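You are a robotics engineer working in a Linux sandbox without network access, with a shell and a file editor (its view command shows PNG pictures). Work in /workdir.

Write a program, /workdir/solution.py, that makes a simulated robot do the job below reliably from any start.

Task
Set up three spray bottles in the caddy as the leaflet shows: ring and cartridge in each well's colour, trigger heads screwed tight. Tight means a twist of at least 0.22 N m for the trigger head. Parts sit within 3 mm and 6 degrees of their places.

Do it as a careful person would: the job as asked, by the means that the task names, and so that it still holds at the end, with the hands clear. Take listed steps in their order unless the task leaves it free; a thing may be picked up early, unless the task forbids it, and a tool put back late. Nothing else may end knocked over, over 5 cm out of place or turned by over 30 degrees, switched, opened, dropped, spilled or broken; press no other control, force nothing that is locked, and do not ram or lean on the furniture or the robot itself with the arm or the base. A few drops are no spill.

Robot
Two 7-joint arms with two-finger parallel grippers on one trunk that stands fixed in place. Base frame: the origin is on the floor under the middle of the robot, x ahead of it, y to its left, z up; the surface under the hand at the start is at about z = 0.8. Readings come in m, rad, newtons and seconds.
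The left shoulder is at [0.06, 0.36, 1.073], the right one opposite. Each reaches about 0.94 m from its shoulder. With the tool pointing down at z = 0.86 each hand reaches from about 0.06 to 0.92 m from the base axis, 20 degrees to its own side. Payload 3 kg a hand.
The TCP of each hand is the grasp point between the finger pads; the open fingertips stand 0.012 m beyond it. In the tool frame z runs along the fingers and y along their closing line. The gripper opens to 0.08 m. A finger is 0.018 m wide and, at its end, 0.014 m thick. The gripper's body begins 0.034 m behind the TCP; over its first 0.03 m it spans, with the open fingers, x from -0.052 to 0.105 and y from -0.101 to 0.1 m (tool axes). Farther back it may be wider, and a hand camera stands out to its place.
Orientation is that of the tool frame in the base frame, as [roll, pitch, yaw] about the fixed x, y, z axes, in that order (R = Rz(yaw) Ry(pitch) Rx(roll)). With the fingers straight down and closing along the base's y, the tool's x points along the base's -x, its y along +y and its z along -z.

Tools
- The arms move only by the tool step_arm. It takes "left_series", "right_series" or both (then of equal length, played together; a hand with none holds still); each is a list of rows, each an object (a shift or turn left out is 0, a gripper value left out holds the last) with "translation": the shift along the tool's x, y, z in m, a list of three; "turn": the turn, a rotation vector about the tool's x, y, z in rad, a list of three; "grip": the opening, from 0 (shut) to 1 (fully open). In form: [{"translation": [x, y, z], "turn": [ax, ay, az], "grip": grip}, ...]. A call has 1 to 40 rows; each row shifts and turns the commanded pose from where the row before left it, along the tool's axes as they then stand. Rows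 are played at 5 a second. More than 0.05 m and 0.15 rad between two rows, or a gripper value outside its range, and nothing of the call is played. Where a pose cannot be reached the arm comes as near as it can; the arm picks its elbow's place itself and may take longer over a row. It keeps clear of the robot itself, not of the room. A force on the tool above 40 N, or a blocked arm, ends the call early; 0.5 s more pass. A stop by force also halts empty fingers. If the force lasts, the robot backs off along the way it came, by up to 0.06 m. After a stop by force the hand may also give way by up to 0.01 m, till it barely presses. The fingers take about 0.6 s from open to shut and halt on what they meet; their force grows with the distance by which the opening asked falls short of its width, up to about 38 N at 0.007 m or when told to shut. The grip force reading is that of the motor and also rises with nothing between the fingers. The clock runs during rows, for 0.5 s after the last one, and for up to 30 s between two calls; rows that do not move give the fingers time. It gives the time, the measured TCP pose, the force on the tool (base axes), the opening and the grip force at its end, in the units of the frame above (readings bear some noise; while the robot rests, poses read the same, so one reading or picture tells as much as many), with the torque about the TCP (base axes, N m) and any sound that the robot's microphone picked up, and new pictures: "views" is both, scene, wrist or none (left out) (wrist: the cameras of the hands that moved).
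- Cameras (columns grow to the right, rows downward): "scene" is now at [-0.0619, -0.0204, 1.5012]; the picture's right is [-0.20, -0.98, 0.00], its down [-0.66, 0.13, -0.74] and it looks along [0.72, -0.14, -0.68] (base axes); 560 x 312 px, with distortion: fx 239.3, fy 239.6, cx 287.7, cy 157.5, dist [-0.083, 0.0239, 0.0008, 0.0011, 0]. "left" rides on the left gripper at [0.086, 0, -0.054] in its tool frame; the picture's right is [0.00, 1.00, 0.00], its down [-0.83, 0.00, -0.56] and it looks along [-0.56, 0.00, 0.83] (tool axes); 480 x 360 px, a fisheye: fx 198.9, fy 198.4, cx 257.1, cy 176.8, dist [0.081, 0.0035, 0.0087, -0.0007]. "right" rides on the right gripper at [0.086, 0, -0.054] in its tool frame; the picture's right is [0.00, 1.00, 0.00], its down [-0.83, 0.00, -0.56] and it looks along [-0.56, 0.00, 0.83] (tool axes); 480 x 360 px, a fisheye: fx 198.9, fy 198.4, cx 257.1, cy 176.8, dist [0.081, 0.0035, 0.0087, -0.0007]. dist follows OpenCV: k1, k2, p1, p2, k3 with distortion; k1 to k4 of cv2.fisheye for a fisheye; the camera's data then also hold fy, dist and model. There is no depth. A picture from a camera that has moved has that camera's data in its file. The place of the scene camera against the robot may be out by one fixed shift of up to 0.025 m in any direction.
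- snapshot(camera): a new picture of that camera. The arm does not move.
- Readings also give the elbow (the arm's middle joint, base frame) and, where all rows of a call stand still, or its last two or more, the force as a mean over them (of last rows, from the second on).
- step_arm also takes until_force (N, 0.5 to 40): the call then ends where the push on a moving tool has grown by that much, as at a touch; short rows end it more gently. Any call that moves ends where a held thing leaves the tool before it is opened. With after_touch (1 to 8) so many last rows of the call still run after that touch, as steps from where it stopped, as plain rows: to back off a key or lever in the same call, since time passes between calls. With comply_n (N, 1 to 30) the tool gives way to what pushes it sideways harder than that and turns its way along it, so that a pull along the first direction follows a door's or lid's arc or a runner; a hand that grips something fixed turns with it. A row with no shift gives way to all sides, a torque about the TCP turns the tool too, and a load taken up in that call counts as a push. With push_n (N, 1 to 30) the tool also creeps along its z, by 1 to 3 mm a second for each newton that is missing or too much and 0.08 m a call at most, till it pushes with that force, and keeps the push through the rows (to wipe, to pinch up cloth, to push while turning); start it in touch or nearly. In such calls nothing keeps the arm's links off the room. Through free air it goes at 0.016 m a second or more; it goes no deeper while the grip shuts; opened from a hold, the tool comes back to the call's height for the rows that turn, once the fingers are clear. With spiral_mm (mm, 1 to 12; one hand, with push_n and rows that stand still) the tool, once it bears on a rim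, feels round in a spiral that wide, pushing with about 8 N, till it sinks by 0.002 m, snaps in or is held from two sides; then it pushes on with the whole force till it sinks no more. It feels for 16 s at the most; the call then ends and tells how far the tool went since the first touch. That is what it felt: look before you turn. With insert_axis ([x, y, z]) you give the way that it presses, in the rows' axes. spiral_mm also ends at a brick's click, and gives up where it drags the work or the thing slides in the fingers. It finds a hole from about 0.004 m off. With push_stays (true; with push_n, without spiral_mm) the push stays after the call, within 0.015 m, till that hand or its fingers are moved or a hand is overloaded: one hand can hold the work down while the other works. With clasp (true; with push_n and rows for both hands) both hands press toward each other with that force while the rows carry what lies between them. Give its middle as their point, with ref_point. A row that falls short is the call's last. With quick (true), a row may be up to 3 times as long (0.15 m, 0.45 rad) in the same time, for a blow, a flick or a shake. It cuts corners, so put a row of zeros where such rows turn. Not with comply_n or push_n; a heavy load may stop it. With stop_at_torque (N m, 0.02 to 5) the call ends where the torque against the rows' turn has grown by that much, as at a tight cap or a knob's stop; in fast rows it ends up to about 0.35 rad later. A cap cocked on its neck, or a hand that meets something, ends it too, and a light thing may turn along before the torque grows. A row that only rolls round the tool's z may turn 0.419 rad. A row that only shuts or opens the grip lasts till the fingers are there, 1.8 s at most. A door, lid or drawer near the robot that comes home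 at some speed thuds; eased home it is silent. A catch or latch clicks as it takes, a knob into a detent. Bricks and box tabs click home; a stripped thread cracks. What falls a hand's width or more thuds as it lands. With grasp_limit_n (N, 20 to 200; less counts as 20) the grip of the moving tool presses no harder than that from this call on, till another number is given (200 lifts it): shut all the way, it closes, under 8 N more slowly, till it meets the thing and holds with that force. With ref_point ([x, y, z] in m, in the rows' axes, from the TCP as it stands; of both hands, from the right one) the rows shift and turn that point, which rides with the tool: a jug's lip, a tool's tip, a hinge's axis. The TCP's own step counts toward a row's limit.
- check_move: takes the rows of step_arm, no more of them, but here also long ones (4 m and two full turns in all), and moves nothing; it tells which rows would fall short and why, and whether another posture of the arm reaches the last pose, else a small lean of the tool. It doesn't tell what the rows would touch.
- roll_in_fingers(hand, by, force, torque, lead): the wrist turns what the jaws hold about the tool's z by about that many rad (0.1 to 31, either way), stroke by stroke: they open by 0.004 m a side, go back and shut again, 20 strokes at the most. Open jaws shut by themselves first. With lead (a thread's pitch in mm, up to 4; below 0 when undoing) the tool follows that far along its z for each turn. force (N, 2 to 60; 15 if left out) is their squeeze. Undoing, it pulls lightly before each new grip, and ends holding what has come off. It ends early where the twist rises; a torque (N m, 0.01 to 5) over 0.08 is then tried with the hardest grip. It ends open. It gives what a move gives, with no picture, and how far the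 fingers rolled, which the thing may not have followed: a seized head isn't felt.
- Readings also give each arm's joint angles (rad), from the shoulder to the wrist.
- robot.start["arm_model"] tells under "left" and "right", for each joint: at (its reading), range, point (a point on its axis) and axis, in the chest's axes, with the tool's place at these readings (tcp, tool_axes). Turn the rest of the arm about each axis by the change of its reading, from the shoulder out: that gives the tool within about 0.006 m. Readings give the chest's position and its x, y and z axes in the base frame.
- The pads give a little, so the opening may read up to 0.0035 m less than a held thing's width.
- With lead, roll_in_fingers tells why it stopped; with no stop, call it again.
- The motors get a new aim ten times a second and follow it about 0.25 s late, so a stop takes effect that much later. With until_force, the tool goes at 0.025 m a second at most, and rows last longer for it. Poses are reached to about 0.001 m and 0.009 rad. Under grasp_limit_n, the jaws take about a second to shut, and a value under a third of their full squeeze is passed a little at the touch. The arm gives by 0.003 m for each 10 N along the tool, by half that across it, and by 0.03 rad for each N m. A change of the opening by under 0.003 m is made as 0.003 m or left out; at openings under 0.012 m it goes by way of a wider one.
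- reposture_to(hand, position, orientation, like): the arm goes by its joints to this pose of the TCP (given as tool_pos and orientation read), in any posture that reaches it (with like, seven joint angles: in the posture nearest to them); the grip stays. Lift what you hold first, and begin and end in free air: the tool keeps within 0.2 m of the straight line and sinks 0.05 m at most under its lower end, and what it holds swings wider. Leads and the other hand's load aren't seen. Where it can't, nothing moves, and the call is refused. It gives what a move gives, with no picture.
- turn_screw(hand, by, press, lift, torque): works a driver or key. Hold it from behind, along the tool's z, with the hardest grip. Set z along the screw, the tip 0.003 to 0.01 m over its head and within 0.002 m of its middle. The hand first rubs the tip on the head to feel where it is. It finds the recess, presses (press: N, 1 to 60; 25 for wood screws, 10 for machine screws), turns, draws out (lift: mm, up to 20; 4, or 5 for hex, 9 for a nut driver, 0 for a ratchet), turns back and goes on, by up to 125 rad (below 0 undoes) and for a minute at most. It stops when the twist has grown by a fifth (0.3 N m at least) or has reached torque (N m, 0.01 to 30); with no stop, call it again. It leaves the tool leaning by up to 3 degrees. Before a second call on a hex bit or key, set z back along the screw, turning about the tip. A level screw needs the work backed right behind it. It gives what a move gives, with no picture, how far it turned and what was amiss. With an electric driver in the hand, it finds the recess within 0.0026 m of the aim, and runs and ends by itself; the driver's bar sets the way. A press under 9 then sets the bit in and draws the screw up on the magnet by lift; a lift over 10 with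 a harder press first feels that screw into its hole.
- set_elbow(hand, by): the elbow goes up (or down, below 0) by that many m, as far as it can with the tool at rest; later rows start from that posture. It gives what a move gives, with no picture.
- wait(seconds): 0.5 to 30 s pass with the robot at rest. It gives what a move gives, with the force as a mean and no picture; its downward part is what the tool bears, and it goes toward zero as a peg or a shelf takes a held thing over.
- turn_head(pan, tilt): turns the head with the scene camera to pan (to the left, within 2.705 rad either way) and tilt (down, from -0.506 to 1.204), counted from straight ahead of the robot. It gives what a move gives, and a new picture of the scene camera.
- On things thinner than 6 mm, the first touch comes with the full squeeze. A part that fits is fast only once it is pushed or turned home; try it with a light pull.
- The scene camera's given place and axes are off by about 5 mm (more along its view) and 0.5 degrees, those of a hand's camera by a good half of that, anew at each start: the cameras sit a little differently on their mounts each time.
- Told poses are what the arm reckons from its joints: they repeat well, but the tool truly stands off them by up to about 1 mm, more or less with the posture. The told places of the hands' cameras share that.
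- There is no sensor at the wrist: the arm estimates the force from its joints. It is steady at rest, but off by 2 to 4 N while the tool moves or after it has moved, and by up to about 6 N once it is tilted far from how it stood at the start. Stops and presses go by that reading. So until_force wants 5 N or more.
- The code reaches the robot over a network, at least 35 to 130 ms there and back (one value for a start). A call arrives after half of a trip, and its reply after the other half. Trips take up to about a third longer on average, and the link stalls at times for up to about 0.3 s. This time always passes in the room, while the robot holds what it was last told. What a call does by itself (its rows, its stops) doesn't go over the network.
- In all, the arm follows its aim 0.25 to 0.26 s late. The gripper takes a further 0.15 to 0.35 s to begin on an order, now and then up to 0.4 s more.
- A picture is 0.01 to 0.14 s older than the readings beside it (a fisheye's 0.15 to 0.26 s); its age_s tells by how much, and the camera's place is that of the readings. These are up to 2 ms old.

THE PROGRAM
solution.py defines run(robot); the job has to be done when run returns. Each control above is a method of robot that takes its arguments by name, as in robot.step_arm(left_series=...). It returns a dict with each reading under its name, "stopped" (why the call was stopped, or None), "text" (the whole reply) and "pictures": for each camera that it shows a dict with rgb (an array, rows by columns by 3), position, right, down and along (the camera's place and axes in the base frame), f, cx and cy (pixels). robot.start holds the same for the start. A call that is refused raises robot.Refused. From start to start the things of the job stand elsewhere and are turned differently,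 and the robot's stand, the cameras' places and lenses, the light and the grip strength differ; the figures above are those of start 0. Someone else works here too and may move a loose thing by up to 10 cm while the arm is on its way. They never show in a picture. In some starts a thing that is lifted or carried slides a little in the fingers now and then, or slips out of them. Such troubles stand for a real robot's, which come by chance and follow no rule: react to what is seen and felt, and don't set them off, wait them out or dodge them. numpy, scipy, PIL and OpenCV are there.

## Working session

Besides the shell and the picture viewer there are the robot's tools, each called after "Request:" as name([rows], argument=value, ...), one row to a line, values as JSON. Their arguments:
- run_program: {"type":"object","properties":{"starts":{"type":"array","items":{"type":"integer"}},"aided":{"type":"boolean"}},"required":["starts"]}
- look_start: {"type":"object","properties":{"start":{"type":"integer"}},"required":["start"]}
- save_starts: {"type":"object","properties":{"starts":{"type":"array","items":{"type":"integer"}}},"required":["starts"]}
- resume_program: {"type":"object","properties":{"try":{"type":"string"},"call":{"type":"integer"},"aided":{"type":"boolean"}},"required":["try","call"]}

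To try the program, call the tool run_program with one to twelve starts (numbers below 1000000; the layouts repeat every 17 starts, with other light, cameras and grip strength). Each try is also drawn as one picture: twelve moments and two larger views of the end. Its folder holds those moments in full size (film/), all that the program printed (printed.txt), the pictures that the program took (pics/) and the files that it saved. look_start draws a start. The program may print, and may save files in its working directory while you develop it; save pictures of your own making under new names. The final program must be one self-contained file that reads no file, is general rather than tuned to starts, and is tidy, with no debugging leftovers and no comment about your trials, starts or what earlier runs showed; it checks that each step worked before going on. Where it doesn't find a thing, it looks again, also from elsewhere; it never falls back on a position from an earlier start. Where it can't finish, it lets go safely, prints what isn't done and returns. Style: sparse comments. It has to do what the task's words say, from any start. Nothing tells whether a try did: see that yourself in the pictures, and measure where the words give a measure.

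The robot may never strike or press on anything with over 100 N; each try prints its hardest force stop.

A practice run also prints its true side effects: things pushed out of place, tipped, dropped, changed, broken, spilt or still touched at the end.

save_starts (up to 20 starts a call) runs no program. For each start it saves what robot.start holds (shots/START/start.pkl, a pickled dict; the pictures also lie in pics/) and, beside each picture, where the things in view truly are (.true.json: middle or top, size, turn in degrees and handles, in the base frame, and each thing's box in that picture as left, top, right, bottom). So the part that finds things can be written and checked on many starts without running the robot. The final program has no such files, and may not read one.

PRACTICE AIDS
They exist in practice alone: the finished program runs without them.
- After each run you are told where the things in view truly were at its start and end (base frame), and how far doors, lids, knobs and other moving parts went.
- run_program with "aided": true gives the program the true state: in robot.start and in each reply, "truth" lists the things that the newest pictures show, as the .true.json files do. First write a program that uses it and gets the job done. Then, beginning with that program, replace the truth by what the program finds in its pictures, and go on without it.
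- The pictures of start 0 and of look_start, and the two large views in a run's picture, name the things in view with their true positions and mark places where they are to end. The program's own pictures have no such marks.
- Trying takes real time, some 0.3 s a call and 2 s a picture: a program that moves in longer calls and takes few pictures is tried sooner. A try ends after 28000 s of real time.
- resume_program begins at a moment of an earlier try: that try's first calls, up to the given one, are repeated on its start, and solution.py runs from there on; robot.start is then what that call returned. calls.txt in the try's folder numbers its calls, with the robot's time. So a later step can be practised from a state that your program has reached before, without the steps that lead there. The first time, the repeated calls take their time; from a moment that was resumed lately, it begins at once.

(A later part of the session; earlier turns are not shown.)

```bash
cd /workdir && sh build.sh final && wc solution.py && cat src/i_job.py
```

```text
  2105  13417 106065 solution.py


# ---------------------------------------------------------------- the job

IN_HAND = np.array([0.4 * MM, 0.15 * MM, 3 * MM, 0.1 * DEG, 0.3 * DEG, 0.15 * DEG])
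SWUNG = np.array([0.01 * MM, 0.01 * MM, 0.01 * MM, 1 * DEG, 1 * DEG, 1 * DEG])
COLLAR_ON = 24 * MM  # above its seat; from there on the thread may catch, and a head would lift its bottle
EASY = 24
TIGHT = 0.42
PATIENCE = 7  # troubles in a row, with no part set up between them


def sighted_tube(view, grip):
    """The tube of a held head, swung about the grip till its end lies where the view shows it."""
    guesses, across = [], unit(np.cross(Y, grip[:3, 2]))
    for ahead, aside in itertools.product((0, -1.5, 1.5), (0, -1, 1)):
        guess = Body("tube", view.tool @ turn(Y, ahead * DEG) @ turn(across, aside * DEG) @ grip)
        fit([guess], [view], SWUNG, FINE, frame=view.tool)
        guess.score = support(guess, [view]) - 0.02 * abs(ahead) - 0.02 * abs(aside)
        guesses.append(guess)
    return max(guesses, key=lambda guess: guess.score)


class Job(Scout):
    def __init__(self, robot):
        super().__init__(robot)
        self.focus = None  # where to look again after trouble
        self.clear = set()  # parts that the bottles will not shut in
        self.tries = 0  # of putting down the part in the hand

    def progress(self):
        wells = self.scene.wells if self.scene else []
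        return sum(len(well.parts) - well.unsure for well in wells) if wells else -1

    def run(self):
        troubles, best, doubt = 0, -1, False
        while troubles < PATIENCE and (doubt or self.progress() < len(NAMES)):
            try:
                self.step(doubt)
                doubt = False
            except Exception as trouble:
                print(f"Trying again: {trouble}.")
                troubles, doubt = troubles + 1, True
            if not doubt and self.progress() > best:
                troubles, best = 0, self.progress()
        self.finish()

    def step(self, doubt):
        if self.progress() < 0:
            self.survey()
        elif doubt:
            self.recover()
        elif self.held():
            self.deliver()
        elif unsure := [well for well in self.scene.wells if well.unsure]:
            self.make_fast(unsure[0])
        else:
            self.take(self.choose())

    def recover(self):
        if self.held() and self.plan.body in self.scene.seated():
            self.release()
        elif self.held() and not self.holding():
            self.grip, self.focus = None, self.rig.tool(self.plan.arm)[:3, 3]
        for arm in self.arms:
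            if self.rig.tool(arm)[2, 3] < MAT + 0.22:
                self.withdraw(arm, check=False)
        if self.held():
            self.follow_caddy(self.plan.arm)
            return
        point, self.focus = self.focus, None
        if point is not None:
            self.review(point)
        if point is None or self.scene.missing():
            self.review()

    def finish(self):
        for step in (self.put_away, self.let_go, lambda: self.park(self.arms[0]), lambda: self.park(self.arms[1])):
            try:
                step()
            except Exception as trouble:
                print(f"While finishing: {trouble}.")
        if self.progress() < 0:
            print("Not done: the caddy was not found, so nothing is set up.")
            return
        undone = [f"{kind} of the {well.colour} well" for kind in PARTS for well in self.scene.wells
                  if kind not in well.parts or well.unsure and kind == well.top.kind]
        print(f"Not done: {', '.join(undone)}." if undone else "All three bottles are set up.")

    def put_away(self):
        if self.held() and self.plan.body in self.scene.seated():
            self.release()
        elif self.held() and self.holding():
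            self.tries = PATIENCE
            self.deliver()

    def let_go(self):
        """Sets a part that is still in the hand down on whatever is under it."""
        if self.held() and self.holding():
            arm, T = self.plan.arm, self.rig.tool(self.plan.arm)
            self.rig.slide(arm, [shift(Z, MAT - T[2, 3]) @ T], until_force=7)
            self.rig.grip(arm, self.plan.opening)
            self.grip = None
            self.withdraw(arm)

    # Choosing the next move

    def choose(self):
        scene, kind = self.scene, self.scene.stage()
        self.focus = None
        if kind == "bottle":
            shut_in = [body for body in scene.loose if body.kind != kind and not self.stays_in_reach(body)]
            plan = first(map(self.aside, shut_in)) or first(map(self.unblock, shut_in))
            if plan:
                return plan
        bodies = [body for body in scene.loose if body.kind == kind]
        bodies = list(filter(standing, bodies)) or bodies
        plan = cheapest(self.direct(body, scene.world(body)) for body in bodies)
        if not plan or plan.cost > EASY:
            plan = cheapest([plan] + [self.aside(body) for body in bodies if not standing(body)])
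        plan = plan or first(map(self.unblock, bodies))
        if not plan:
            raise Trouble(f"no {kind} is in reach" if bodies else f"a {kind} is missing")
        return plan

    def direct(self, body, world):
        goals = self.scene.goal_for(self.arms, world, body).variants()
        return cheapest(plan_move(self.arms, world, body, goal) for goal in goals)

    def graspable(self, body, world):
        holds = rough_holds(self.arms, world, body, False)
        return any(reach(arm, world, body.T[None], holds, holds.cost)[0].min(initial=np.inf) < 7 for arm in self.arms)

    def stays_in_reach(self, body):
        if body not in self.clear and not body.moves:
            later = self.scene.later(body)
            plan = self.direct(body, later)
            if not (plan and plan.cost < EASY or self.graspable(body, later)):
                return False
        self.clear.add(body)
        return True

    def aside(self, body, avoid=()):
        """A plan that moves the body to a better place on the mat."""
        if body.moves > 2:
            return None
        world, goal = self.scene.world(body), self.scene.layby_for(self.arms, body, avoid)
        plan = plan_move(self.arms, world, body, goal)
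        if goal and (not plan or plan.cost > goal.cost.min() + 9):
            holds = rough_holds(self.arms, world, body)
            plan = cheapest([plan, first(plan_move(self.arms, world, body, goal, holds) for goal in goal.variants())])
        if plan:
            plan.cost += 6 * body.moves
        return plan

    def unblock(self, body):
        """A plan that moves away a neighbour which keeps the hand from the body."""
        others = sorted((other for other in self.scene.loose if other is not body and not standing(other)),
                        key=lambda other: np.linalg.norm(other.centre - body.centre))
        around = body.centre + MM * lathe((50, 0), (100, 0), sides=16)
        for count in range(1, min(len(others), 3) + 1):
            if self.graspable(body, self.scene.world(body, *others[:count])):
                return first(self.aside(other, [around]) for other in others[count - 1::-1])
        return None

    # Taking a part

    def holding(self):
        return self.rig.width(self.plan.arm) > 1 * MM

    def take(self, plan):
        self.grasp(plan)
        self.scene.loose.remove(plan.body)
        if not standing(plan.body):
            self.withdraw(plan.arm)
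            return
        T = shift(Z, LIFT) @ self.rig.tool(plan.arm)
        for _ in range(2):
            self.rig.slide(plan.arm, [T], until_force=12)
            if apart(self.rig.tool(plan.arm), T)[0] < 6 * MM:
                return
        raise Trouble("the head does not come out of its stand")

    def grasp(self, plan):
        rig, arm, body = self.rig, plan.arm, plan.body
        self.plan, self.focus, self.tries, body.T = plan, body.centre, 0, plan.pick
        body.failed.append(body.T @ plan.hold)
        way, gap = way_out(arm, self.scene.world(body), body.T @ plan.hold, plan.opening, part=body.skin)
        step, force = (2.5 * MM, 7) if gap < 5 * MM else (5 * MM, 10)
        self.travel(arm, way[-1], plan.q_pick)
        rig.grip(arm, plan.opening)
        for stop in way[::-1]:
            if stop is not way[-1] and rig.slide(arm, [body.T @ inv(plan.pick) @ stop], step, until_force=force):
                raise Trouble(f"something is in the way above the {body.name}")
            if stop is way[-1] or apart(stop, body.T @ plan.hold)[0] > 45 * MM:
                self.aim(body, rig.look(arm), plan.rough)
        T = body.T @ plan.hold
        if rig.slide(arm, [T], step, until_force=force) and apart(rig.tool(arm), T)[0] > 2.5 * MM:
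            raise Trouble(f"the hand met something on its way to the {body.name}")
        short = (inv(rig.tool(arm)) @ T)[:3, 3] * (1, 0, 1)
        rig.shut(arm)
        if abs(rig.width(arm) - plan.width + 1.5 * MM) > min(6 * MM, 0.6 * plan.width) or apart(rig.tool(arm), T)[0] > 5 * MM:
            rig.grip(arm, plan.opening)
            raise Trouble(f"the fingers missed the {body.name}")
        self.grip, body.failed = pose(short) @ inv(plan.shut), []

    def aim(self, body, view, rough):
        """Corrects the pose of the part that the hand is about to take; a rough hold has little room for that."""
        edges = Edges(body, view, 1, [self.scene.board] + self.scene.bodies(body))
        if edges.count < 0.3 * edges.total:
            return
        slack = FLAT * (1, 1, 1, 1, 1, 1 if SPINS[body.kind] <= 4 or lean(body.T) > 10 * DEG else 0.001)
        T = self.track(body, [view], slack, 0.75 if standing(body) else 1)
        moved = np.inf if T is None else np.linalg.norm(body.at(T).centre - body.centre)
        if moved > (4 if rough else 12) * MM or apart(T, body.T)[1] > 8 * DEG:
            raise Trouble(f"the {body.name} is no longer where it was")
        body.T = pose((body.at(T).centre - body.centre) / 2) @ body.T if rough else T

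    def withdraw(self, arm, check=True):
        """Gets the hand, with what it holds, out into the open."""
        way, gap = way_out(arm, self.scene.world(), self.rig.tool(arm), self.rig.width(arm), self.load(arm))
        stopped = self.rig.slide(arm, way, 2.5 * MM if gap < 2 * MM else 5 * MM, until_force=10)
        if check and (stopped or self.held() and not self.holding()):
            raise Trouble(f"the {arm.side} hand was stopped or lost its part on the way up")

    # Putting it down

    def replan(self):
        """Plans anew where to put the part in the hand: on to its goal, else somewhere safe."""
        scene, old, body = self.scene, self.plan, self.plan.body
        world, hold = scene.world(), inv(self.grip)[None]
        holds = Holds(hold, hold, np.array([old.width]), np.array([old.opening]), np.zeros(1), old.rough)
        goals = [scene.goal_for(self.arms, world, body)] * (self.tries < 4 and not old.rough and old.goal.kind != "mat")
        goals.append(scene.post_goal(self.arms, world) if standing(body) else scene.layby_for(self.arms, body))
        for variants in (goal.variants() for goal in goals if goal):
            goal, cost, q = min(((goal, *reach(old.arm, world, goal.poses, holds, goal.cost[:, None], goal.hover))
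                                 for goal in variants), key=lambda option: option[1].min())
            if np.isfinite(cost.min()):
                old.goal, old.place, old.q_place = goal, goal.poses[cost.argmin()], q[cost.argmin(), 0]
                return
        old.goal, old.place, old.q_place = Goal("mat", [body.T], SAG[body.kind] + 10 * MM), body.T, old.q_pick

    def deliver(self):
        if self.tries:
            self.replan()
        self.tries += 1
        rig, scene, plan = self.rig, self.scene, self.plan
        arm, body, goal = plan.arm, plan.body, plan.goal
        self.focus = carry(plan.place, body.shape.centre)
        self.travel(arm, goal.hover @ plan.place @ inv(self.grip), plan.q_place)
        home = self.lower(plan)
        if goal.kind == "well":
            well = scene.well_at(plan.place)
            body.T, well.turn_left = plan.place if body.kind == "head" else well.seat(body.kind), THREAD_TURN
            well.put(body, not home or body.kind == "head")
            if body.kind == "head" and lean(self.grip) > 176 * DEG:
                self.screw(well)
            home = not well.unsure
        else:
            body.T, body.moves = shift(Z, -goal.drop) @ plan.place, body.moves + (goal.kind == "mat")
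            scene.loose.append(body)
        self.release()
        if home:
            self.confirm(body, goal.kind == "well", rig.look(arm))

    def release(self):
        self.grip = None
        self.rig.play(self.plan.arm, [{"grip": float(self.plan.opening / Rig.SPAN)}, {}])
        self.withdraw(self.plan.arm)

    def confirm(self, body, seated, view):
        T = self.track(body, [view], SEATED if seated and body.kind != "head" else FLAT, 0.75)
        body.T = body.T if T is None else T
        if not self.sits(body, [view]) if seated else T is None:
            raise Trouble(f"the {body.name} is not where it was put")

    def make_fast(self, well):
        """Screws the well's head tight, or presses its top part down, which frees one that hangs cocked."""
        body, rig = well.top, self.rig
        self.focus = body.centre
        plan = plan_move(self.arms, self.scene.world(*well.parts.values()), body, Goal("well", alike_poses(body), 0),
                         FASTENINGS[body.kind])
        if not plan:
            raise Trouble(f"the {body.name} in the {well.colour} well is out of reach")
        if body.kind == "head":
            self.grasp(plan)
            self.screw(well)
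            self.release()
        else:
            T = plan.pick @ plan.hold
            self.travel(plan.arm, shift(Z, HOVER) @ T, plan.q_pick)
            rig.grip(plan.arm, plan.opening)
            rig.slide(plan.arm, [shift(Z, 40 * MM) @ T, T], (5 * MM, 2 * MM), until_force=10)
            well.unsure = apart(rig.tool(plan.arm), T)[0] > 3 * MM
            self.withdraw(plan.arm)
        if well.unsure:
            raise Trouble(f"the {body.name} does not go down to its seat")
        self.confirm(body, True, rig.look(plan.arm))

    def seen_grip(self, view, by_tube=False):
        """The held part's pose in the tool frame as the view shows it; it may have slid and swung."""
        plan, head = self.plan, self.plan.body.kind == "head"
        downs = [np.arctan2(-T[2, 0], -T[2, 2]) for T in (view.tool, plan.pick @ plan.hold)]
        downs = downs[:1 + (abs(downs[0] - downs[1]) > 30 * DEG)]
        swings = range(-28, 29, 7) if head else (-12, -6, 0, 6, 12) if len(downs) > 1 else [0]
        guesses = []
        for down, slide, swing in itertools.product(downs, range(0, 16 if head else 11, 5), swings):
            frame = view.tool @ turn(Y, down)
            guess = Body("held head" if head else plan.body.name,
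                         frame @ shift(Z, slide * MM) @ turn(Y, swing * DEG - down) @ self.grip)
            fit([guess], [view], IN_HAND * ((2.5, 1, 1, 1, 10, 1) if head else 1), (6, 4, 2.5, 1.5), frame=frame)
            if not any(within(guess.T, other.T, 1 * MM, 0.5 * DEG) for other in guesses):
                distance, angle = apart(inv(view.tool) @ guess.T @ inv(self.grip), pose())
                guess.score = support(guess, [view], within=1.5) - 0.005 * distance / MM - 0.004 * angle / DEG
                guesses.append(guess)
        guesses = [guess for guess in sorted(guesses, key=lambda guess: -guess.score)[:4] if guess.score > 0.38]
        for guess in guesses if by_tube else ():
            tube = sighted_tube(view, inv(view.tool) @ guess.T)
            guess.T, guess.score = tube.T if tube.score > 0.45 else guess.T, guess.score + 0.5 * tube.score
        return inv(view.tool) @ max(guesses, key=lambda guess: guess.score).T if guesses else self.grip

    def anchored(self, plan, view):
        """The place of the plan, corrected by where the view shows what takes the part."""
        scene = self.scene
        if plan.goal.kind == "mat":
            return plan.place
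        if apart(scene.well_at(plan.place).seat(plan.body.kind), plan.place)[0] > 40 * MM:
            post = self.sighted(Body("post", pose(np.r_[plan.place[:2, 3], MAT])), [view], SEATED, scene.board)
            return pose(np.r_[post.T[:2, 3], plan.place[2, 3]], plan.place[:3, :3]) if post.score > 0.5 else plan.place
        T = self.track(scene.caddy, [view], FLAT * 0.2)
        if T is None:
            raise Trouble("the caddy is no longer where it was")
        place = T @ inv(scene.caddy.T) @ plan.place
        scene.move_caddy(T)
        well = scene.well_at(place)
        if not well.top:
            return place
        seen = self.sighted(well.top, [view], SEATED)
        if seen.score > 0.35:
            change = shift((seen.centre - well.top.centre) * (1, 1, 0), 1)
            place = change @ place
            for part in well.parts.values():
                part.T = change @ part.T
        return place

    def lower(self, plan):
        """Lowers the part into its place and tells whether it got all the way; after a miss it tries a little off."""
        rig, arm, goal, body, planned = self.rig, plan.arm, plan.goal, plan.body, self.grip
        for missed, off in enumerate((0, 0, 2, -2)):
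            view = rig.look(arm)
            if not self.holding():
                raise Trouble(f"the {body.name} slipped out of the fingers")
            if goal.kind != "mat" and (body.kind == "head" or missed and body.shape.opaque):
                self.grip = self.seen_grip(view, body.kind == "head")
            if apart(self.grip, planned)[1] > 8 * DEG:
                raise Trouble(f"the {body.name} has swung in the fingers")
            plan.place = self.anchored(plan, view)
            T = plan.place @ inv(self.grip)
            self.enter(plan, T, shift(unit(np.cross(T[:3, 1], Z)), off * MM))
            left = (rig.tool(arm) - T)[2, 3]
            if goal.kind == "mat" and left < goal.mouth + 5 * MM or body.kind == "head" and left < COLLAR_ON:
                return True
            if body.kind != "head" and left < goal.mouth - 4 * MM:
                return left < 4 * MM
            clear = shift(Z, max(goal.mouth - left, 0) + 12 * MM) @ rig.tool(arm)
            rig.slide(arm, [clear, goal.hover @ T], 15 * MM)
        raise Trouble(f"the {body.name} does not go into its place")

    def enter(self, plan, T, off):
        """Feels its way down to the pose, slowly through the mouth."""
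        def descend(heights, steps, force, aside=pose()):
            return not rig.slide(arm, aside @ shift(Z, MM * np.array(heights)) @ T, MM * np.array(steps), until_force=force)

        def straight():
            return descend([mouth - 30], 3, 9) and apart(self.seen_grip(rig.look(arm)), self.grip)[1] < 6 * DEG

        rig, arm, head = self.rig, plan.arm, plan.body.kind == "head"
        mouth, slip = plan.goal.mouth / MM, 5 if head else SAG[plan.body.kind] / MM
        if plan.goal.kind == "mat":
            descend((mouth, -2), (5, 3), 7)
        elif (descend((mouth + 25, mouth + slip), 5, 10, off) and descend([mouth - 6 - 4 * head], 1 + slip / 10, 7, off)
              and (not head or straight())):
            descend((20, -0.5), (5, 2.5), 11)
            if head and plan.goal.kind == "well" and 4 * MM < (rig.tool(arm) - T)[2, 3] < COLLAR_ON:
                rig.play(arm, [{}] * 3, push_n=10, spiral_mm=3, insert_axis=(-T[2, :3]).tolist())

    # Screwing a head on

    def regrip(self, arm, height):
        """Lets go of the head, turns the hand back by half a turn above it, and takes it again at the height."""
        now = self.rig.tool(arm)[2, 3]
        rows = [{"grip": 0.5}, {}, {}] + [{"translation": [0, 0, (now - height - 34 * MM) / 2]}] * 2 + [{}]
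        rows += [{"turn": [0, 0, -np.pi / 8]}] * 8 + [{}] + [{"translation": [0, 0, 34 * MM / 3]}] * 3 + [{}]
        if self.rig.play(arm, rows):
            raise Trouble("the hand met something while turning back over the head")
        self.rig.shut(arm)
        self.grip = turn(Z, np.pi) @ self.grip

    def twist(self, arm, angle, step, **options):
        """Turns the head clockwise under a light push; tells how far it went and whether it was stopped."""
        joint, R, count = self.rig.joints(arm)[6], self.rig.tool(arm)[:3, :3], int(angle / step) + 1
        stopped = self.rig.play(arm, [{"turn": [0, 0, angle / count]}] * count, push_n=10, **options)
        about = self.rig.joints(arm)[6] - joint
        return about + wrap(heading(R.T @ self.rig.tool(arm)[:3, 0]) - about), stopped

    def tighten(self, arm):
        """Turns on in small steps while the twist grows; tells whether it got tight."""
        for step in range(6):
            self.rig.play(arm, [{"turn": [0, 0, 1.7 * DEG]}, {}, {}], push_n=10)
            torque = self.rig.read(arm, "torque")[2]
            if torque > TIGHT or torque < 0.1 * step:
                return torque > TIGHT
        return False

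    def screw(self, well):
        """Screws the head in the hand tight, quickly for as long as it is known to have some way to go."""
        rig, arm = self.rig, self.plan.arm
        seat, end = well.seat("head")[2, 3] + CROWN, min(well.turn_left, 0) - THREAD_TURN
        while well.turn_left > end and self.holding():
            room, quick = arm.high[6] - 0.13 - rig.joints(arm)[6], well.turn_left - 38 * DEG
            if room < (0.15 if quick > 0.1 else 0.8):
                self.regrip(arm, seat + THREAD_TRAVEL * max(well.turn_left / THREAD_TURN, 0))
                continue
            angle, step = (min(room, quick), 0.2) if quick > 0.1 else (min(room - 0.3, 1.5), 0.05)
            gone, stopped = self.twist(arm, angle, step, stop_at_torque=0.3)
            well.turn_left -= max(gone, 0.05)
            if stopped and self.tighten(arm):
                well.top.T, well.unsure = well.seat("head"), False
                return
        raise Trouble("the head does not get tight")


def run(robot):
    Job(robot).run()
```

Request:
run_program(starts=[103,105,109,115])

```text
start 103: the program ran to its end; ended at 698 s after 400 calls; force stops 0; side effects: none; picture: runs/033_start103/film.png
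truly, at the start (base frame, m): square bottle middle [0.661, 0.183, 0.865], turned 97.0 degrees; red code ring middle [0.778, -0.568, 0.818], turned -105.0 degrees; red refill cartridge middle [0.814, -0.384, 0.836], turned -102.0 degrees; square bottle middle [0.561, 0.135, 0.87], turned -84.0 degrees; blue code ring middle [0.505, -0.597, 0.817], turned 84.0 degrees; blue refill cartridge middle [0.565, -0.595, 0.836], turned 144.0 degrees; square bottle middle [0.535, -0.111, 0.87], turned 155.0 degrees; green code ring middle [0.751, -0.437, 0.818], turned -136.0 degrees; green refill cartridge middle [0.539, -0.44, 0.836], turned 57.0 degrees; trigger head middle [0.708, 0.032, 0.836], turned 84.0 degrees; trigger head middle [0.762, -0.263, 0.836], turned -127.0 degrees; trigger head middle [0.518, -0.339, 0.836], turned 39.0 degrees; bottle caddy middle [0.635, -0.23, 0.833], turned -90.0 degrees; bottle caddy board middle [0.67, -0.23, 0.863], turned -90.0 degrees; bottle caddy leaflet middle [0.698, 0.424, 0.933], turned -90.0 degrees
truly, at the end (base frame, m): square bottle middle [0.631, -0.134, 0.874], turned -92.0 degrees; red code ring middle [0.631, -0.133, 0.908], turned -47.0 degrees; red refill cartridge middle [0.811, -0.154, 0.824], turned 145.0 degrees; square bottle middle [0.632, -0.234, 0.874], turned -89.0 degrees; blue code ring middle [0.632, -0.234, 0.908], turned 99.0 degrees; blue refill cartridge middle [0.632, -0.234, 0.911], turned 124.0 degrees; square bottle middle [0.633, -0.334, 0.874], turned 180.0 degrees; green code ring middle [0.633, -0.334, 0.908], turned -76.0 degrees; green refill cartridge middle [0.633, -0.333, 0.911], turned 22.0 degrees; trigger head middle [0.708, 0.032, 0.836], turned 84.0 degrees; trigger head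 middle [0.662, -0.494, 0.836], turned -25.0 degrees; trigger head middle [0.518, -0.339, 0.836], turned 39.0 degrees
truly, parts that move: blue nozzle turns from 0 (shut) to 90 (open) degrees: 0 at the start, 0 to 0 on the way, 0 at the end; blue trigger turns from 0 (shut) to 30 (open) degrees: -0 at the start, -0 to -0 on the way, -0 at the end; left double base unit door turns from 0 (shut) to 108 (open) degrees: 0 at the start, 0 to 0 on the way, 0 at the end; top drawer slides from 0 (shut) to 475 (open) mm: 0 at the start, 0 to 0 on the way, 0 at the end; second drawer slides from 0 (shut) to 475 (open) mm: 0 at the start, 0 to 0 on the way, 0 at the end; right double base unit door turns from 0 (shut) to 108 (open) degrees: 0 at the start, 0 to 0 on the way, 0 at the end; kitchen cleaner trigger turns from 0 (shut) to 20 (open) degrees: -0 at the start, -0 to -0 on the way, -0 at the end
Trying again: the fingers missed the red cartridge.
Trying again: the caddy is no longer where it was.
Trying again: the red cartridge does not go into its place.
Trying again: the red cartridge does not go into its place.
Trying again: the red cartridge does not go into its place.
Trying again: the red cartridge does not go into its place.
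Trying again: the red cartridge does not go into its place.
While finishing: the red cartridge does not go into its place.
Not done: cartridge of the red well, head of the red well, head of the blue well, head of the green well.

start 105: the program ran to its end; ended at 1172 s after 499 calls; force stops 0; side effects: none; picture: runs/033_start105/film.png
truly, at the start (base frame, m): square bottle middle [0.807, -0.143, 0.87], turned -33.0 degrees; red code ring middle [0.611, -0.628, 0.815], turned -6.0 degrees; red refill cartridge middle [0.785, -0.616, 0.836], turned -45.0 degrees; square bottle middle [0.738, 0.126, 0.87], turned -149.0 degrees; blue code ring middle [0.84, -0.245, 0.815], turned 36.0 degrees; blue refill cartridge middle [0.632, -0.548, 0.836], turned 152.0 degrees; square bottle middle [0.658, 0.064, 0.87], turned -162.0 degrees; green code ring middle [0.581, -0.489, 0.818], turned 19.0 degrees; green refill cartridge middle [0.735, -0.359, 0.836], turned -180.0 degrees; trigger head middle [0.509, -0.123, 0.836], turned 72.0 degrees; trigger head middle [0.772, 0.006, 0.836], turned 50.0 degrees; trigger head middle [0.815, -0.422, 0.836], turned 9.0 degrees; bottle caddy middle [0.635, -0.23, 0.833], turned -90.0 degrees; bottle caddy board middle [0.67, -0.23, 0.863], turned -90.0 degrees; bottle caddy leaflet middle [0.652, 0.441, 0.933], turned -92.0 degrees; sponge middle [0.94, -0.31, 0.816]
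truly, at the end (base frame, m): square bottle middle [0.635, -0.229, 0.874], turned -95.0 degrees; red code ring middle [0.635, -0.129, 0.908], turned 152.0 degrees; red refill cartridge middle [0.635, -0.129, 0.911], turned -78.0 degrees; square bottle middle [0.635, -0.129, 0.874], turned 84.0 degrees; blue code ring middle [0.634, -0.229, 0.908], turned 148.0 degrees; square bottle middle [0.634, -0.329, 0.874], turned -95.0 degrees; green code ring middle [0.634, -0.329, 0.908], turned 107.0 degrees; green refill cartridge middle [0.634, -0.329, 0.911], turned 75.0 degrees; trigger head middle [0.622, -0.229, 0.904], turned -91.0 degrees; trigger head middle [0.621, -0.329, 0.904], turned -88.0 degrees; trigger head middle [0.622, -0.129, 0.904], turned -91.0 degrees
truly, parts that move: blue trigger turns from 0 (shut) to 30 (open) degrees: -0 at the start, -0 to -0 on the way, -0 at the end; top drawer slides from 0 (shut) to 475 (open) mm: 0 at the start, 0 to 0 on the way, 0 at the end; right double base unit door turns from 0 (shut) to 108 (open) degrees: 0 at the start, 0 to 0 on the way, 0 at the end; kitchen cleaner trigger turns from 0 (shut) to 20 (open) degrees: -0 at the start, -0 to -0 on the way, -0 at the end; left double base unit door turns from 0 (shut) to 108 (open) degrees: 0 at the start, 0 to 0 on the way, 0 at the end; blue nozzle turns from 0 (shut) to 90 (open) degrees: 0 at the start, 0 to 0 on the way, 0 at the end
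Trying again: the fingers missed the blue ring.
All three bottles are set up.

start 109: the program ran to its end; ended at 1156 s after 513 calls; force stops 0; side effects: none; picture: runs/033_start109/film.png
truly, at the start (base frame, m): square bottle middle [0.652, 0.059, 0.87], turned 98.0 degrees; red code ring middle [0.454, -0.319, 0.816], turned 11.0 degrees; red refill cartridge middle [0.485, -0.59, 0.836], turned -49.0 degrees; square bottle middle [0.534, 0.079, 0.87], turned -120.0 degrees; blue code ring middle [0.774, -0.553, 0.818], turned -162.0 degrees; blue refill cartridge middle [0.723, -0.482, 0.836], turned -151.0 degrees; square bottle middle [0.763, -0.212, 0.87], turned 104.0 degrees; green code ring middle [0.614, -0.657, 0.818], turned -77.0 degrees; green refill cartridge middle [0.718, -0.698, 0.812], turned -171.0 degrees; trigger head middle [0.474, -0.236, 0.836], turned 70.0 degrees; trigger head middle [0.702, -0.314, 0.836], turned -82.0 degrees; trigger head middle [0.78, -0.413, 0.836], turned -100.0 degrees; bottle caddy leaflet middle [0.629, 0.345, 0.933], turned -89.0 degrees; bottle caddy middle [0.585, -0.28, 0.833], turned -90.0 degrees; bottle caddy board middle [0.62, -0.28, 0.863], turned -90.0 degrees
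truly, at the end (base frame, m): square bottle middle [0.585, -0.38, 0.874], turned 85.0 degrees; red code ring middle [0.585, -0.18, 0.908], turned -12.0 degrees; red refill cartridge middle [0.585, -0.18, 0.911], turned -73.0 degrees; square bottle middle [0.585, -0.18, 0.874], turned -95.0 degrees; blue code ring middle [0.585, -0.279, 0.908], turned -66.0 degrees; blue refill cartridge middle [0.585, -0.28, 0.911], turned 175.0 degrees; square bottle middle [0.585, -0.28, 0.874], turned 85.0 degrees; green code ring middle [0.585, -0.38, 0.908], turned -99.0 degrees; green refill cartridge middle [0.586, -0.38, 0.911], turned 86.0 degrees; trigger head middle [0.572, -0.38, 0.904], turned -90.0 degrees; trigger head middle [0.572, -0.18, 0.904], turned -89.0 degrees; trigger head middle [0.572, -0.28, 0.904], turned -88.0 degrees
truly, parts that move: blue nozzle turns from 0 (shut) to 90 (open) degrees: 0 at the start, 0 to 0 on the way, 0 at the end; blue trigger turns from 0 (shut) to 30 (open) degrees: -0 at the start, -0 to -0 on the way, -0 at the end; kitchen cleaner trigger turns from 0 (shut) to 20 (open) degrees: -0 at the start, -0 to -0 on the way, -0 at the end; top drawer slides from 0 (shut) to 475 (open) mm: 0 at the start, 0 to 0 on the way, 0 at the end; left double base unit door turns from 0 (shut) to 108 (open) degrees: 0 at the start, 0 to 0 on the way, 0 at the end; right double base unit door turns from 0 (shut) to 108 (open) degrees: 0 at the start, 0 to 0 on the way, 0 at the end
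Trying again: the green cartridge is no longer where it was.
Trying again: the green cartridge is not where it was put.
Trying again: the head is not where it was put.
Trying again: the head is no longer where it was.
All three bottles are set up.

start 115: the program ran to its end; ended at 1071 s after 461 calls; force stops 0; side effects: none; picture: runs/033_start115/film.png
truly, at the start (base frame, m): square bottle middle [0.433, 0.137, 0.87], turned 89.0 degrees; red code ring middle [0.458, -0.303, 0.818], turned 156.0 degrees; red refill cartridge middle [0.557, -0.423, 0.836], turned 120.0 degrees; square bottle middle [0.413, -0.006, 0.87], turned 23.0 degrees; blue code ring middle [0.479, -0.559, 0.818], turned 20.0 degrees; blue refill cartridge middle [0.574, -0.561, 0.836], turned -65.0 degrees; square bottle middle [0.532, 0.054, 0.87], turned -26.0 degrees; green code ring middle [0.431, -0.458, 0.818], turned -44.0 degrees; green refill cartridge middle [0.703, -0.55, 0.836], turned -7.0 degrees; trigger head middle [0.668, -0.11, 0.836], turned 140.0 degrees; trigger head middle [0.654, 0.026, 0.836], turned 51.0 degrees; trigger head middle [0.648, -0.294, 0.836], turned -175.0 degrees; bottle caddy leaflet middle [0.526, 0.471, 0.933], turned -83.0 degrees; bottle caddy middle [0.535, -0.18, 0.833], turned -90.0 degrees; bottle caddy board middle [0.57, -0.18, 0.863], turned -90.0 degrees; measuring jug middle [0.875, 0.2, 0.872], turned 110.0 degrees
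truly, at the end (base frame, m): square bottle middle [0.536, -0.079, 0.874], turned 84.0 degrees; red code ring middle [0.536, -0.079, 0.908], turned -60.0 degrees; red refill cartridge middle [0.536, -0.079, 0.911], turned 84.0 degrees; square bottle middle [0.534, -0.179, 0.874], turned -5.0 degrees; blue code ring middle [0.534, -0.178, 0.908], turned 85.0 degrees; blue refill cartridge middle [0.535, -0.178, 0.911], turned -90.0 degrees; square bottle middle [0.533, -0.279, 0.874], turned -6.0 degrees; green code ring middle [0.534, -0.279, 0.908], turned 14.0 degrees; green refill cartridge middle [0.534, -0.279, 0.911], turned -37.0 degrees; trigger head middle [0.521, -0.178, 0.904], turned -92.0 degrees; trigger head middle [0.52, -0.279, 0.904], turned -90.0 degrees; trigger head middle [0.523, -0.078, 0.904], turned -91.0 degrees; bottle caddy leaflet middle [0.526, 0.471, 0.933], turned -83.0 degrees
truly, parts that move: blue trigger turns from 0 (shut) to 30 (open) degrees: -0 at the start, -0 to -0 on the way, -0 at the end; kitchen cleaner trigger turns from 0 (shut) to 20 (open) degrees: -0 at the start, -0 to -0 on the way, -0 at the end; left double base unit door turns from 0 (shut) to 108 (open) degrees: 0 at the start, 0 to 0 on the way, 0 at the end; top drawer slides from 0 (shut) to 475 (open) mm: 0 at the start, 0 to 0 on the way, 0 at the end; right double base unit door turns from 0 (shut) to 108 (open) degrees: 0 at the start, 0 to 0 on the way, 0 at the end; blue nozzle turns from 0 (shut) to 90 (open) degrees: 0 at the start, 0 to 0 on the way, 0 at the end
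All three bottles are set up.
```

View /workdir/runs/033_start103/film.png

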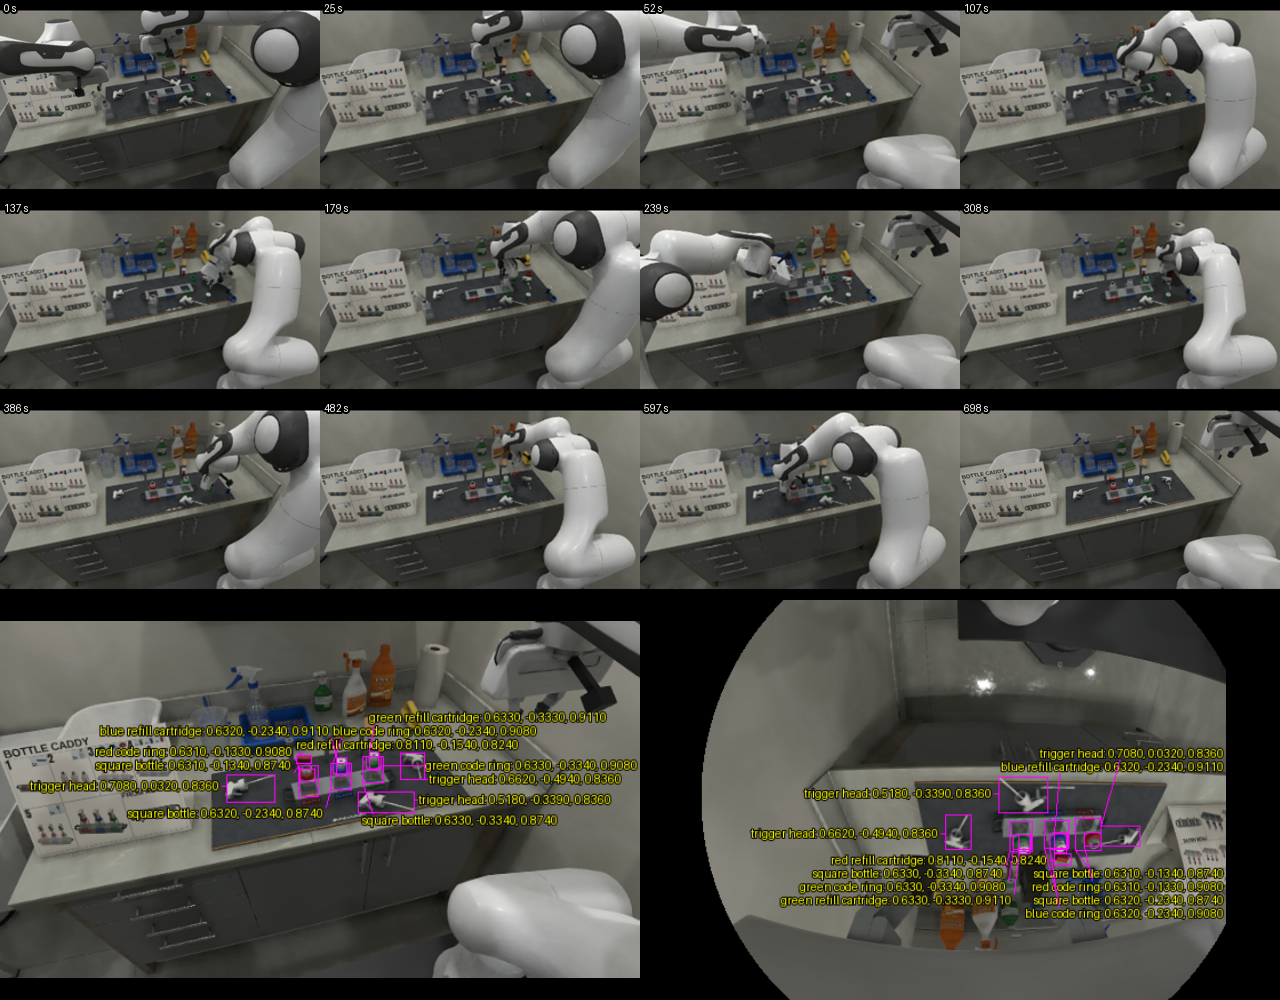

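```bash
cd /workdir && cp solution.py final_033.py && ls runs/033_start103 && sed -n 215,330p runs/033_start103/calls.txt | cut -c1-170; ls runs/033_start103/pics | grep png | tr '\n' ' '; cat sh.py
```

```text
calls.txt
film
film.png
pics
printed.txt
solution.py
215 440.1 s reposture_to
216 441.2 s reposture_to
217 442.3 s wait
218 442.4 s snapshot
219 446.1 s step_arm
220 447.8 s step_arm
221 449.2 s step_arm
222 452.7 s step_arm
223 454.6 s reposture_to
224 455.9 s reposture_to
225 457.0 s wait
226 457.2 s snapshot
227 461.2 s reposture_to
228 462.3 s wait
229 462.4 s snapshot
230 465.6 s reposture_to
231 466.7 s wait
232 466.8 s snapshot
233 470.1 s reposture_to
234 471.2 s wait
235 471.3 s snapshot
236 481.6 s reposture_to
237 482.7 s wait
238 482.8 s snapshot
239 486.3 s step_arm
240 488.1 s step_arm
241 491.7 s step_arm
242 493.3 s reposture_to
243 495.2 s reposture_to
244 497.0 s reposture_to
245 500.4 s reposture_to
246 501.4 s reposture_to
247 502.6 s wait
248 502.7 s snapshot
249 506.5 s step_arm
250 507.6 s wait
251 507.7 s snapshot
252 514.6 s reposture_to
253 518.1 s reposture_to
254 519.2 s reposture_to
255 520.3 s wait
256 520.4 s snapshot
257 521.7 s step_arm
258 522.7 s step_arm
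259 523.8 s wait
260 523.9 s snapshot
261 525.5 s step_arm
262 526.5 s step_arm
263 527.7 s wait
264 527.8 s snapshot
265 529.3 s step_arm
266 530.3 s step_arm
267 531.4 s wait
268 531.5 s snapshot
269 533.0 s step_arm
270 534.0 s step_arm
271 537.7 s step_arm
272 538.8 s wait
273 538.9 s snapshot
274 541.6 s step_arm
275 542.7 s wait
276 542.8 s snapshot
277 545.8 s step_arm
278 546.9 s wait
279 547.0 s snapshot
280 550.5 s step_arm
281 553.0 s reposture_to
282 554.1 s wait
283 554.2 s snapshot
284 555.9 s step_arm
285 556.9 s step_arm
286 558.0 s wait
287 558.2 s snapshot
288 559.6 s step_arm
289 560.6 s step_arm
290 561.7 s wait
291 561.8 s snapshot
292 563.1 s step_arm
293 564.1 s step_arm
294 565.2 s wait
295 565.3 s snapshot
296 566.5 s step_arm
297 567.5 s step_arm
298 571.0 s step_arm
299 572.1 s wait
300 572.2 s snapshot
301 575.4 s step_arm
302 576.5 s wait
303 576.6 s snapshot
304 579.5 s step_arm
305 580.6 s wait
306 580.7 s snapshot
307 584.3 s step_arm
308 586.7 s reposture_to
309 587.8 s wait
310 587.9 s snapshot
311 589.5 s step_arm
312 590.6 s step_arm
313 591.7 s wait
314 591.8 s snapshot
315 593.0 s step_arm
316 594.0 s step_arm
317 595.1 s wait
318 595.2 s snapshot
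319 596.5 s step_arm
320 597.6 s step_arm
321 598.7 s wait
322 598.8 s snapshot
323 600.0 s step_arm
324 601.0 s step_arm
325 604.5 s step_arm
326 605.6 s wait
327 605.7 s snapshot
328 608.9 s step_arm
329 610.0 s wait
330 610.1 s snapshot
000_left.png 000_right.png 000_scene.png 007_right.png 012_right.png 016_right.png 021_right.png 024_right.png 028_right.png 033_left.png 041_left.png 046_left.png 049_left.png 053_left.png 061_right.png 073_right.png 079_right.png 084_right.png 091_right.png 100_right.png 103_right.png 110_right.png 119_right.png 125_left.png 136_left.png 144_left.png 149_right.png 158_right.png 166_right.png 169_right.png 178_right.png 186_right.png 191_right.png 200_right.png 208_right.png 214_right.png 222_right.png 229_right.png 233_right.png 241_right.png 249_right.png 253_right.png 262_right.png 265_right.png 268_right.png 271_right.png 275_right.png 286_right.png 290_right.png 295_right.png 299_right.png 303_right.png 307_right.png 313_right.png 316_right.png 319_right.png 323_right.png 327_right.png 331_right.png 335_right.png 341_right.png 344_right.png 347_right.png 351_right.png 355_right.png 359_right.png 364_right.png 369_right.png 372_right.png 375_right.png 379_right.png 383_right.png 388_right.png 392_right.png 397_right.png 400_right.png 403_right.png 407_right.png 412_right.png 416_right.png 420_right.png 425_right.png 429_right.png 433_right.png 437_right.png from dev import *
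import sys
def show(run,ids,out='v/a.png',k=1.4,over=True,cols=3,crop=None):
    ims=[]
    for i in ids:
        v=shot(run,i); B=([v.scene.board]+v.scene.bodies()+([v.held] if v.held else [])) if (over and v.scene) else []
        im=draw(v,B,k=k,crop=crop); cv2.putText(im,f'#{i}',(4,16),0,.6,(255,255,0),2); ims.append(im)
    while len(ims)%cols: ims.append(0*ims[0])
    cv2.imwrite(out,np.vstack([np.hstack(ims[r:r+cols]) for r in range(0,len(ims),cols)])[...,::-1])
if __name__=='__main__':
    a=sys.argv; ids=[int(x) for x in a[2].split(',')]; show(a[1],ids,k=float(a[3]) if len(a)>3 else 1.4,over=(len(a)<5 or a[4]=='1'),cols=min(len(ids),int(a[5]) if len(a)>5 else 2))
```

```bash
cd /workdir && cat > mont.py <<'E'
import sys,cv2,numpy as np,glob
run=sys.argv[1]; ids=[int(x) for x in sys.argv[2].split(',')]; k=float(sys.argv[3]) if len(sys.argv)>3 else 1; cols=int(sys.argv[4]) if len(sys.argv)>4 else 3
crop=[int(x) for x in sys.argv[5].split(',')] if len(sys.argv)>5 else None
d=glob.glob(f'runs/{run}*')[0]; ims=[]
for i in ids:
    im=cv2.imread(glob.glob(f'{d}/pics/{i:03d}_*.png')[0])
    if crop: im=im[crop[1]:crop[3],crop[0]:crop[2]]
    im=cv2.resize(im,None,fx=k,fy=k,interpolation=cv2.INTER_CUBIC); im=(255*(im/255.)**0.75).astype(np.uint8); cv2.putText(im,f'#{i}',(4,16),0,.6,(0,255,255),2); ims.append(im)
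while len(ims)%cols: ims.append(0*ims[0])
cv2.imwrite('v/a.png',np.vstack([np.hstack(ims[r:r+cols]) for r in range(0,len(ims),cols)]))
E
python mont.py 033_start103 229,233,241,249,253,262,265,268,271,275,286,290 0.9 3; sed -n 185,216p runs/033_start103/calls.txt | tr '\n' ';'; cat runs/033_start103/printed.txt | head -3
```

```text
185 385.6 s step_arm;186 386.7 s reposture_to;187 388.7 s reposture_to;188 389.8 s wait;189 389.9 s snapshot;190 391.7 s step_arm;191 394.1 s step_arm;192 397.0 s step_arm;193 398.4 s step_arm;194 401.9 s step_arm;195 403.0 s wait;196 403.1 s snapshot;197 406.8 s reposture_to;198 407.9 s wait;199 408.0 s snapshot;200 411.8 s step_arm;201 413.6 s step_arm;202 417.2 s step_arm;203 418.8 s reposture_to;204 421.2 s reposture_to;205 422.2 s reposture_to;206 423.3 s wait;207 423.4 s snapshot;208 425.1 s step_arm;209 427.6 s step_arm;210 430.4 s step_arm;211 431.8 s step_arm;212 435.3 s step_arm;213 436.4 s wait;214 436.5 s snapshot;215 440.1 s reposture_to;216 441.2 s reposture_to;Trying again: the fingers missed the red cartridge.
Trying again: the caddy is no longer where it was.
Trying again: the red cartridge does not go into its place.
```

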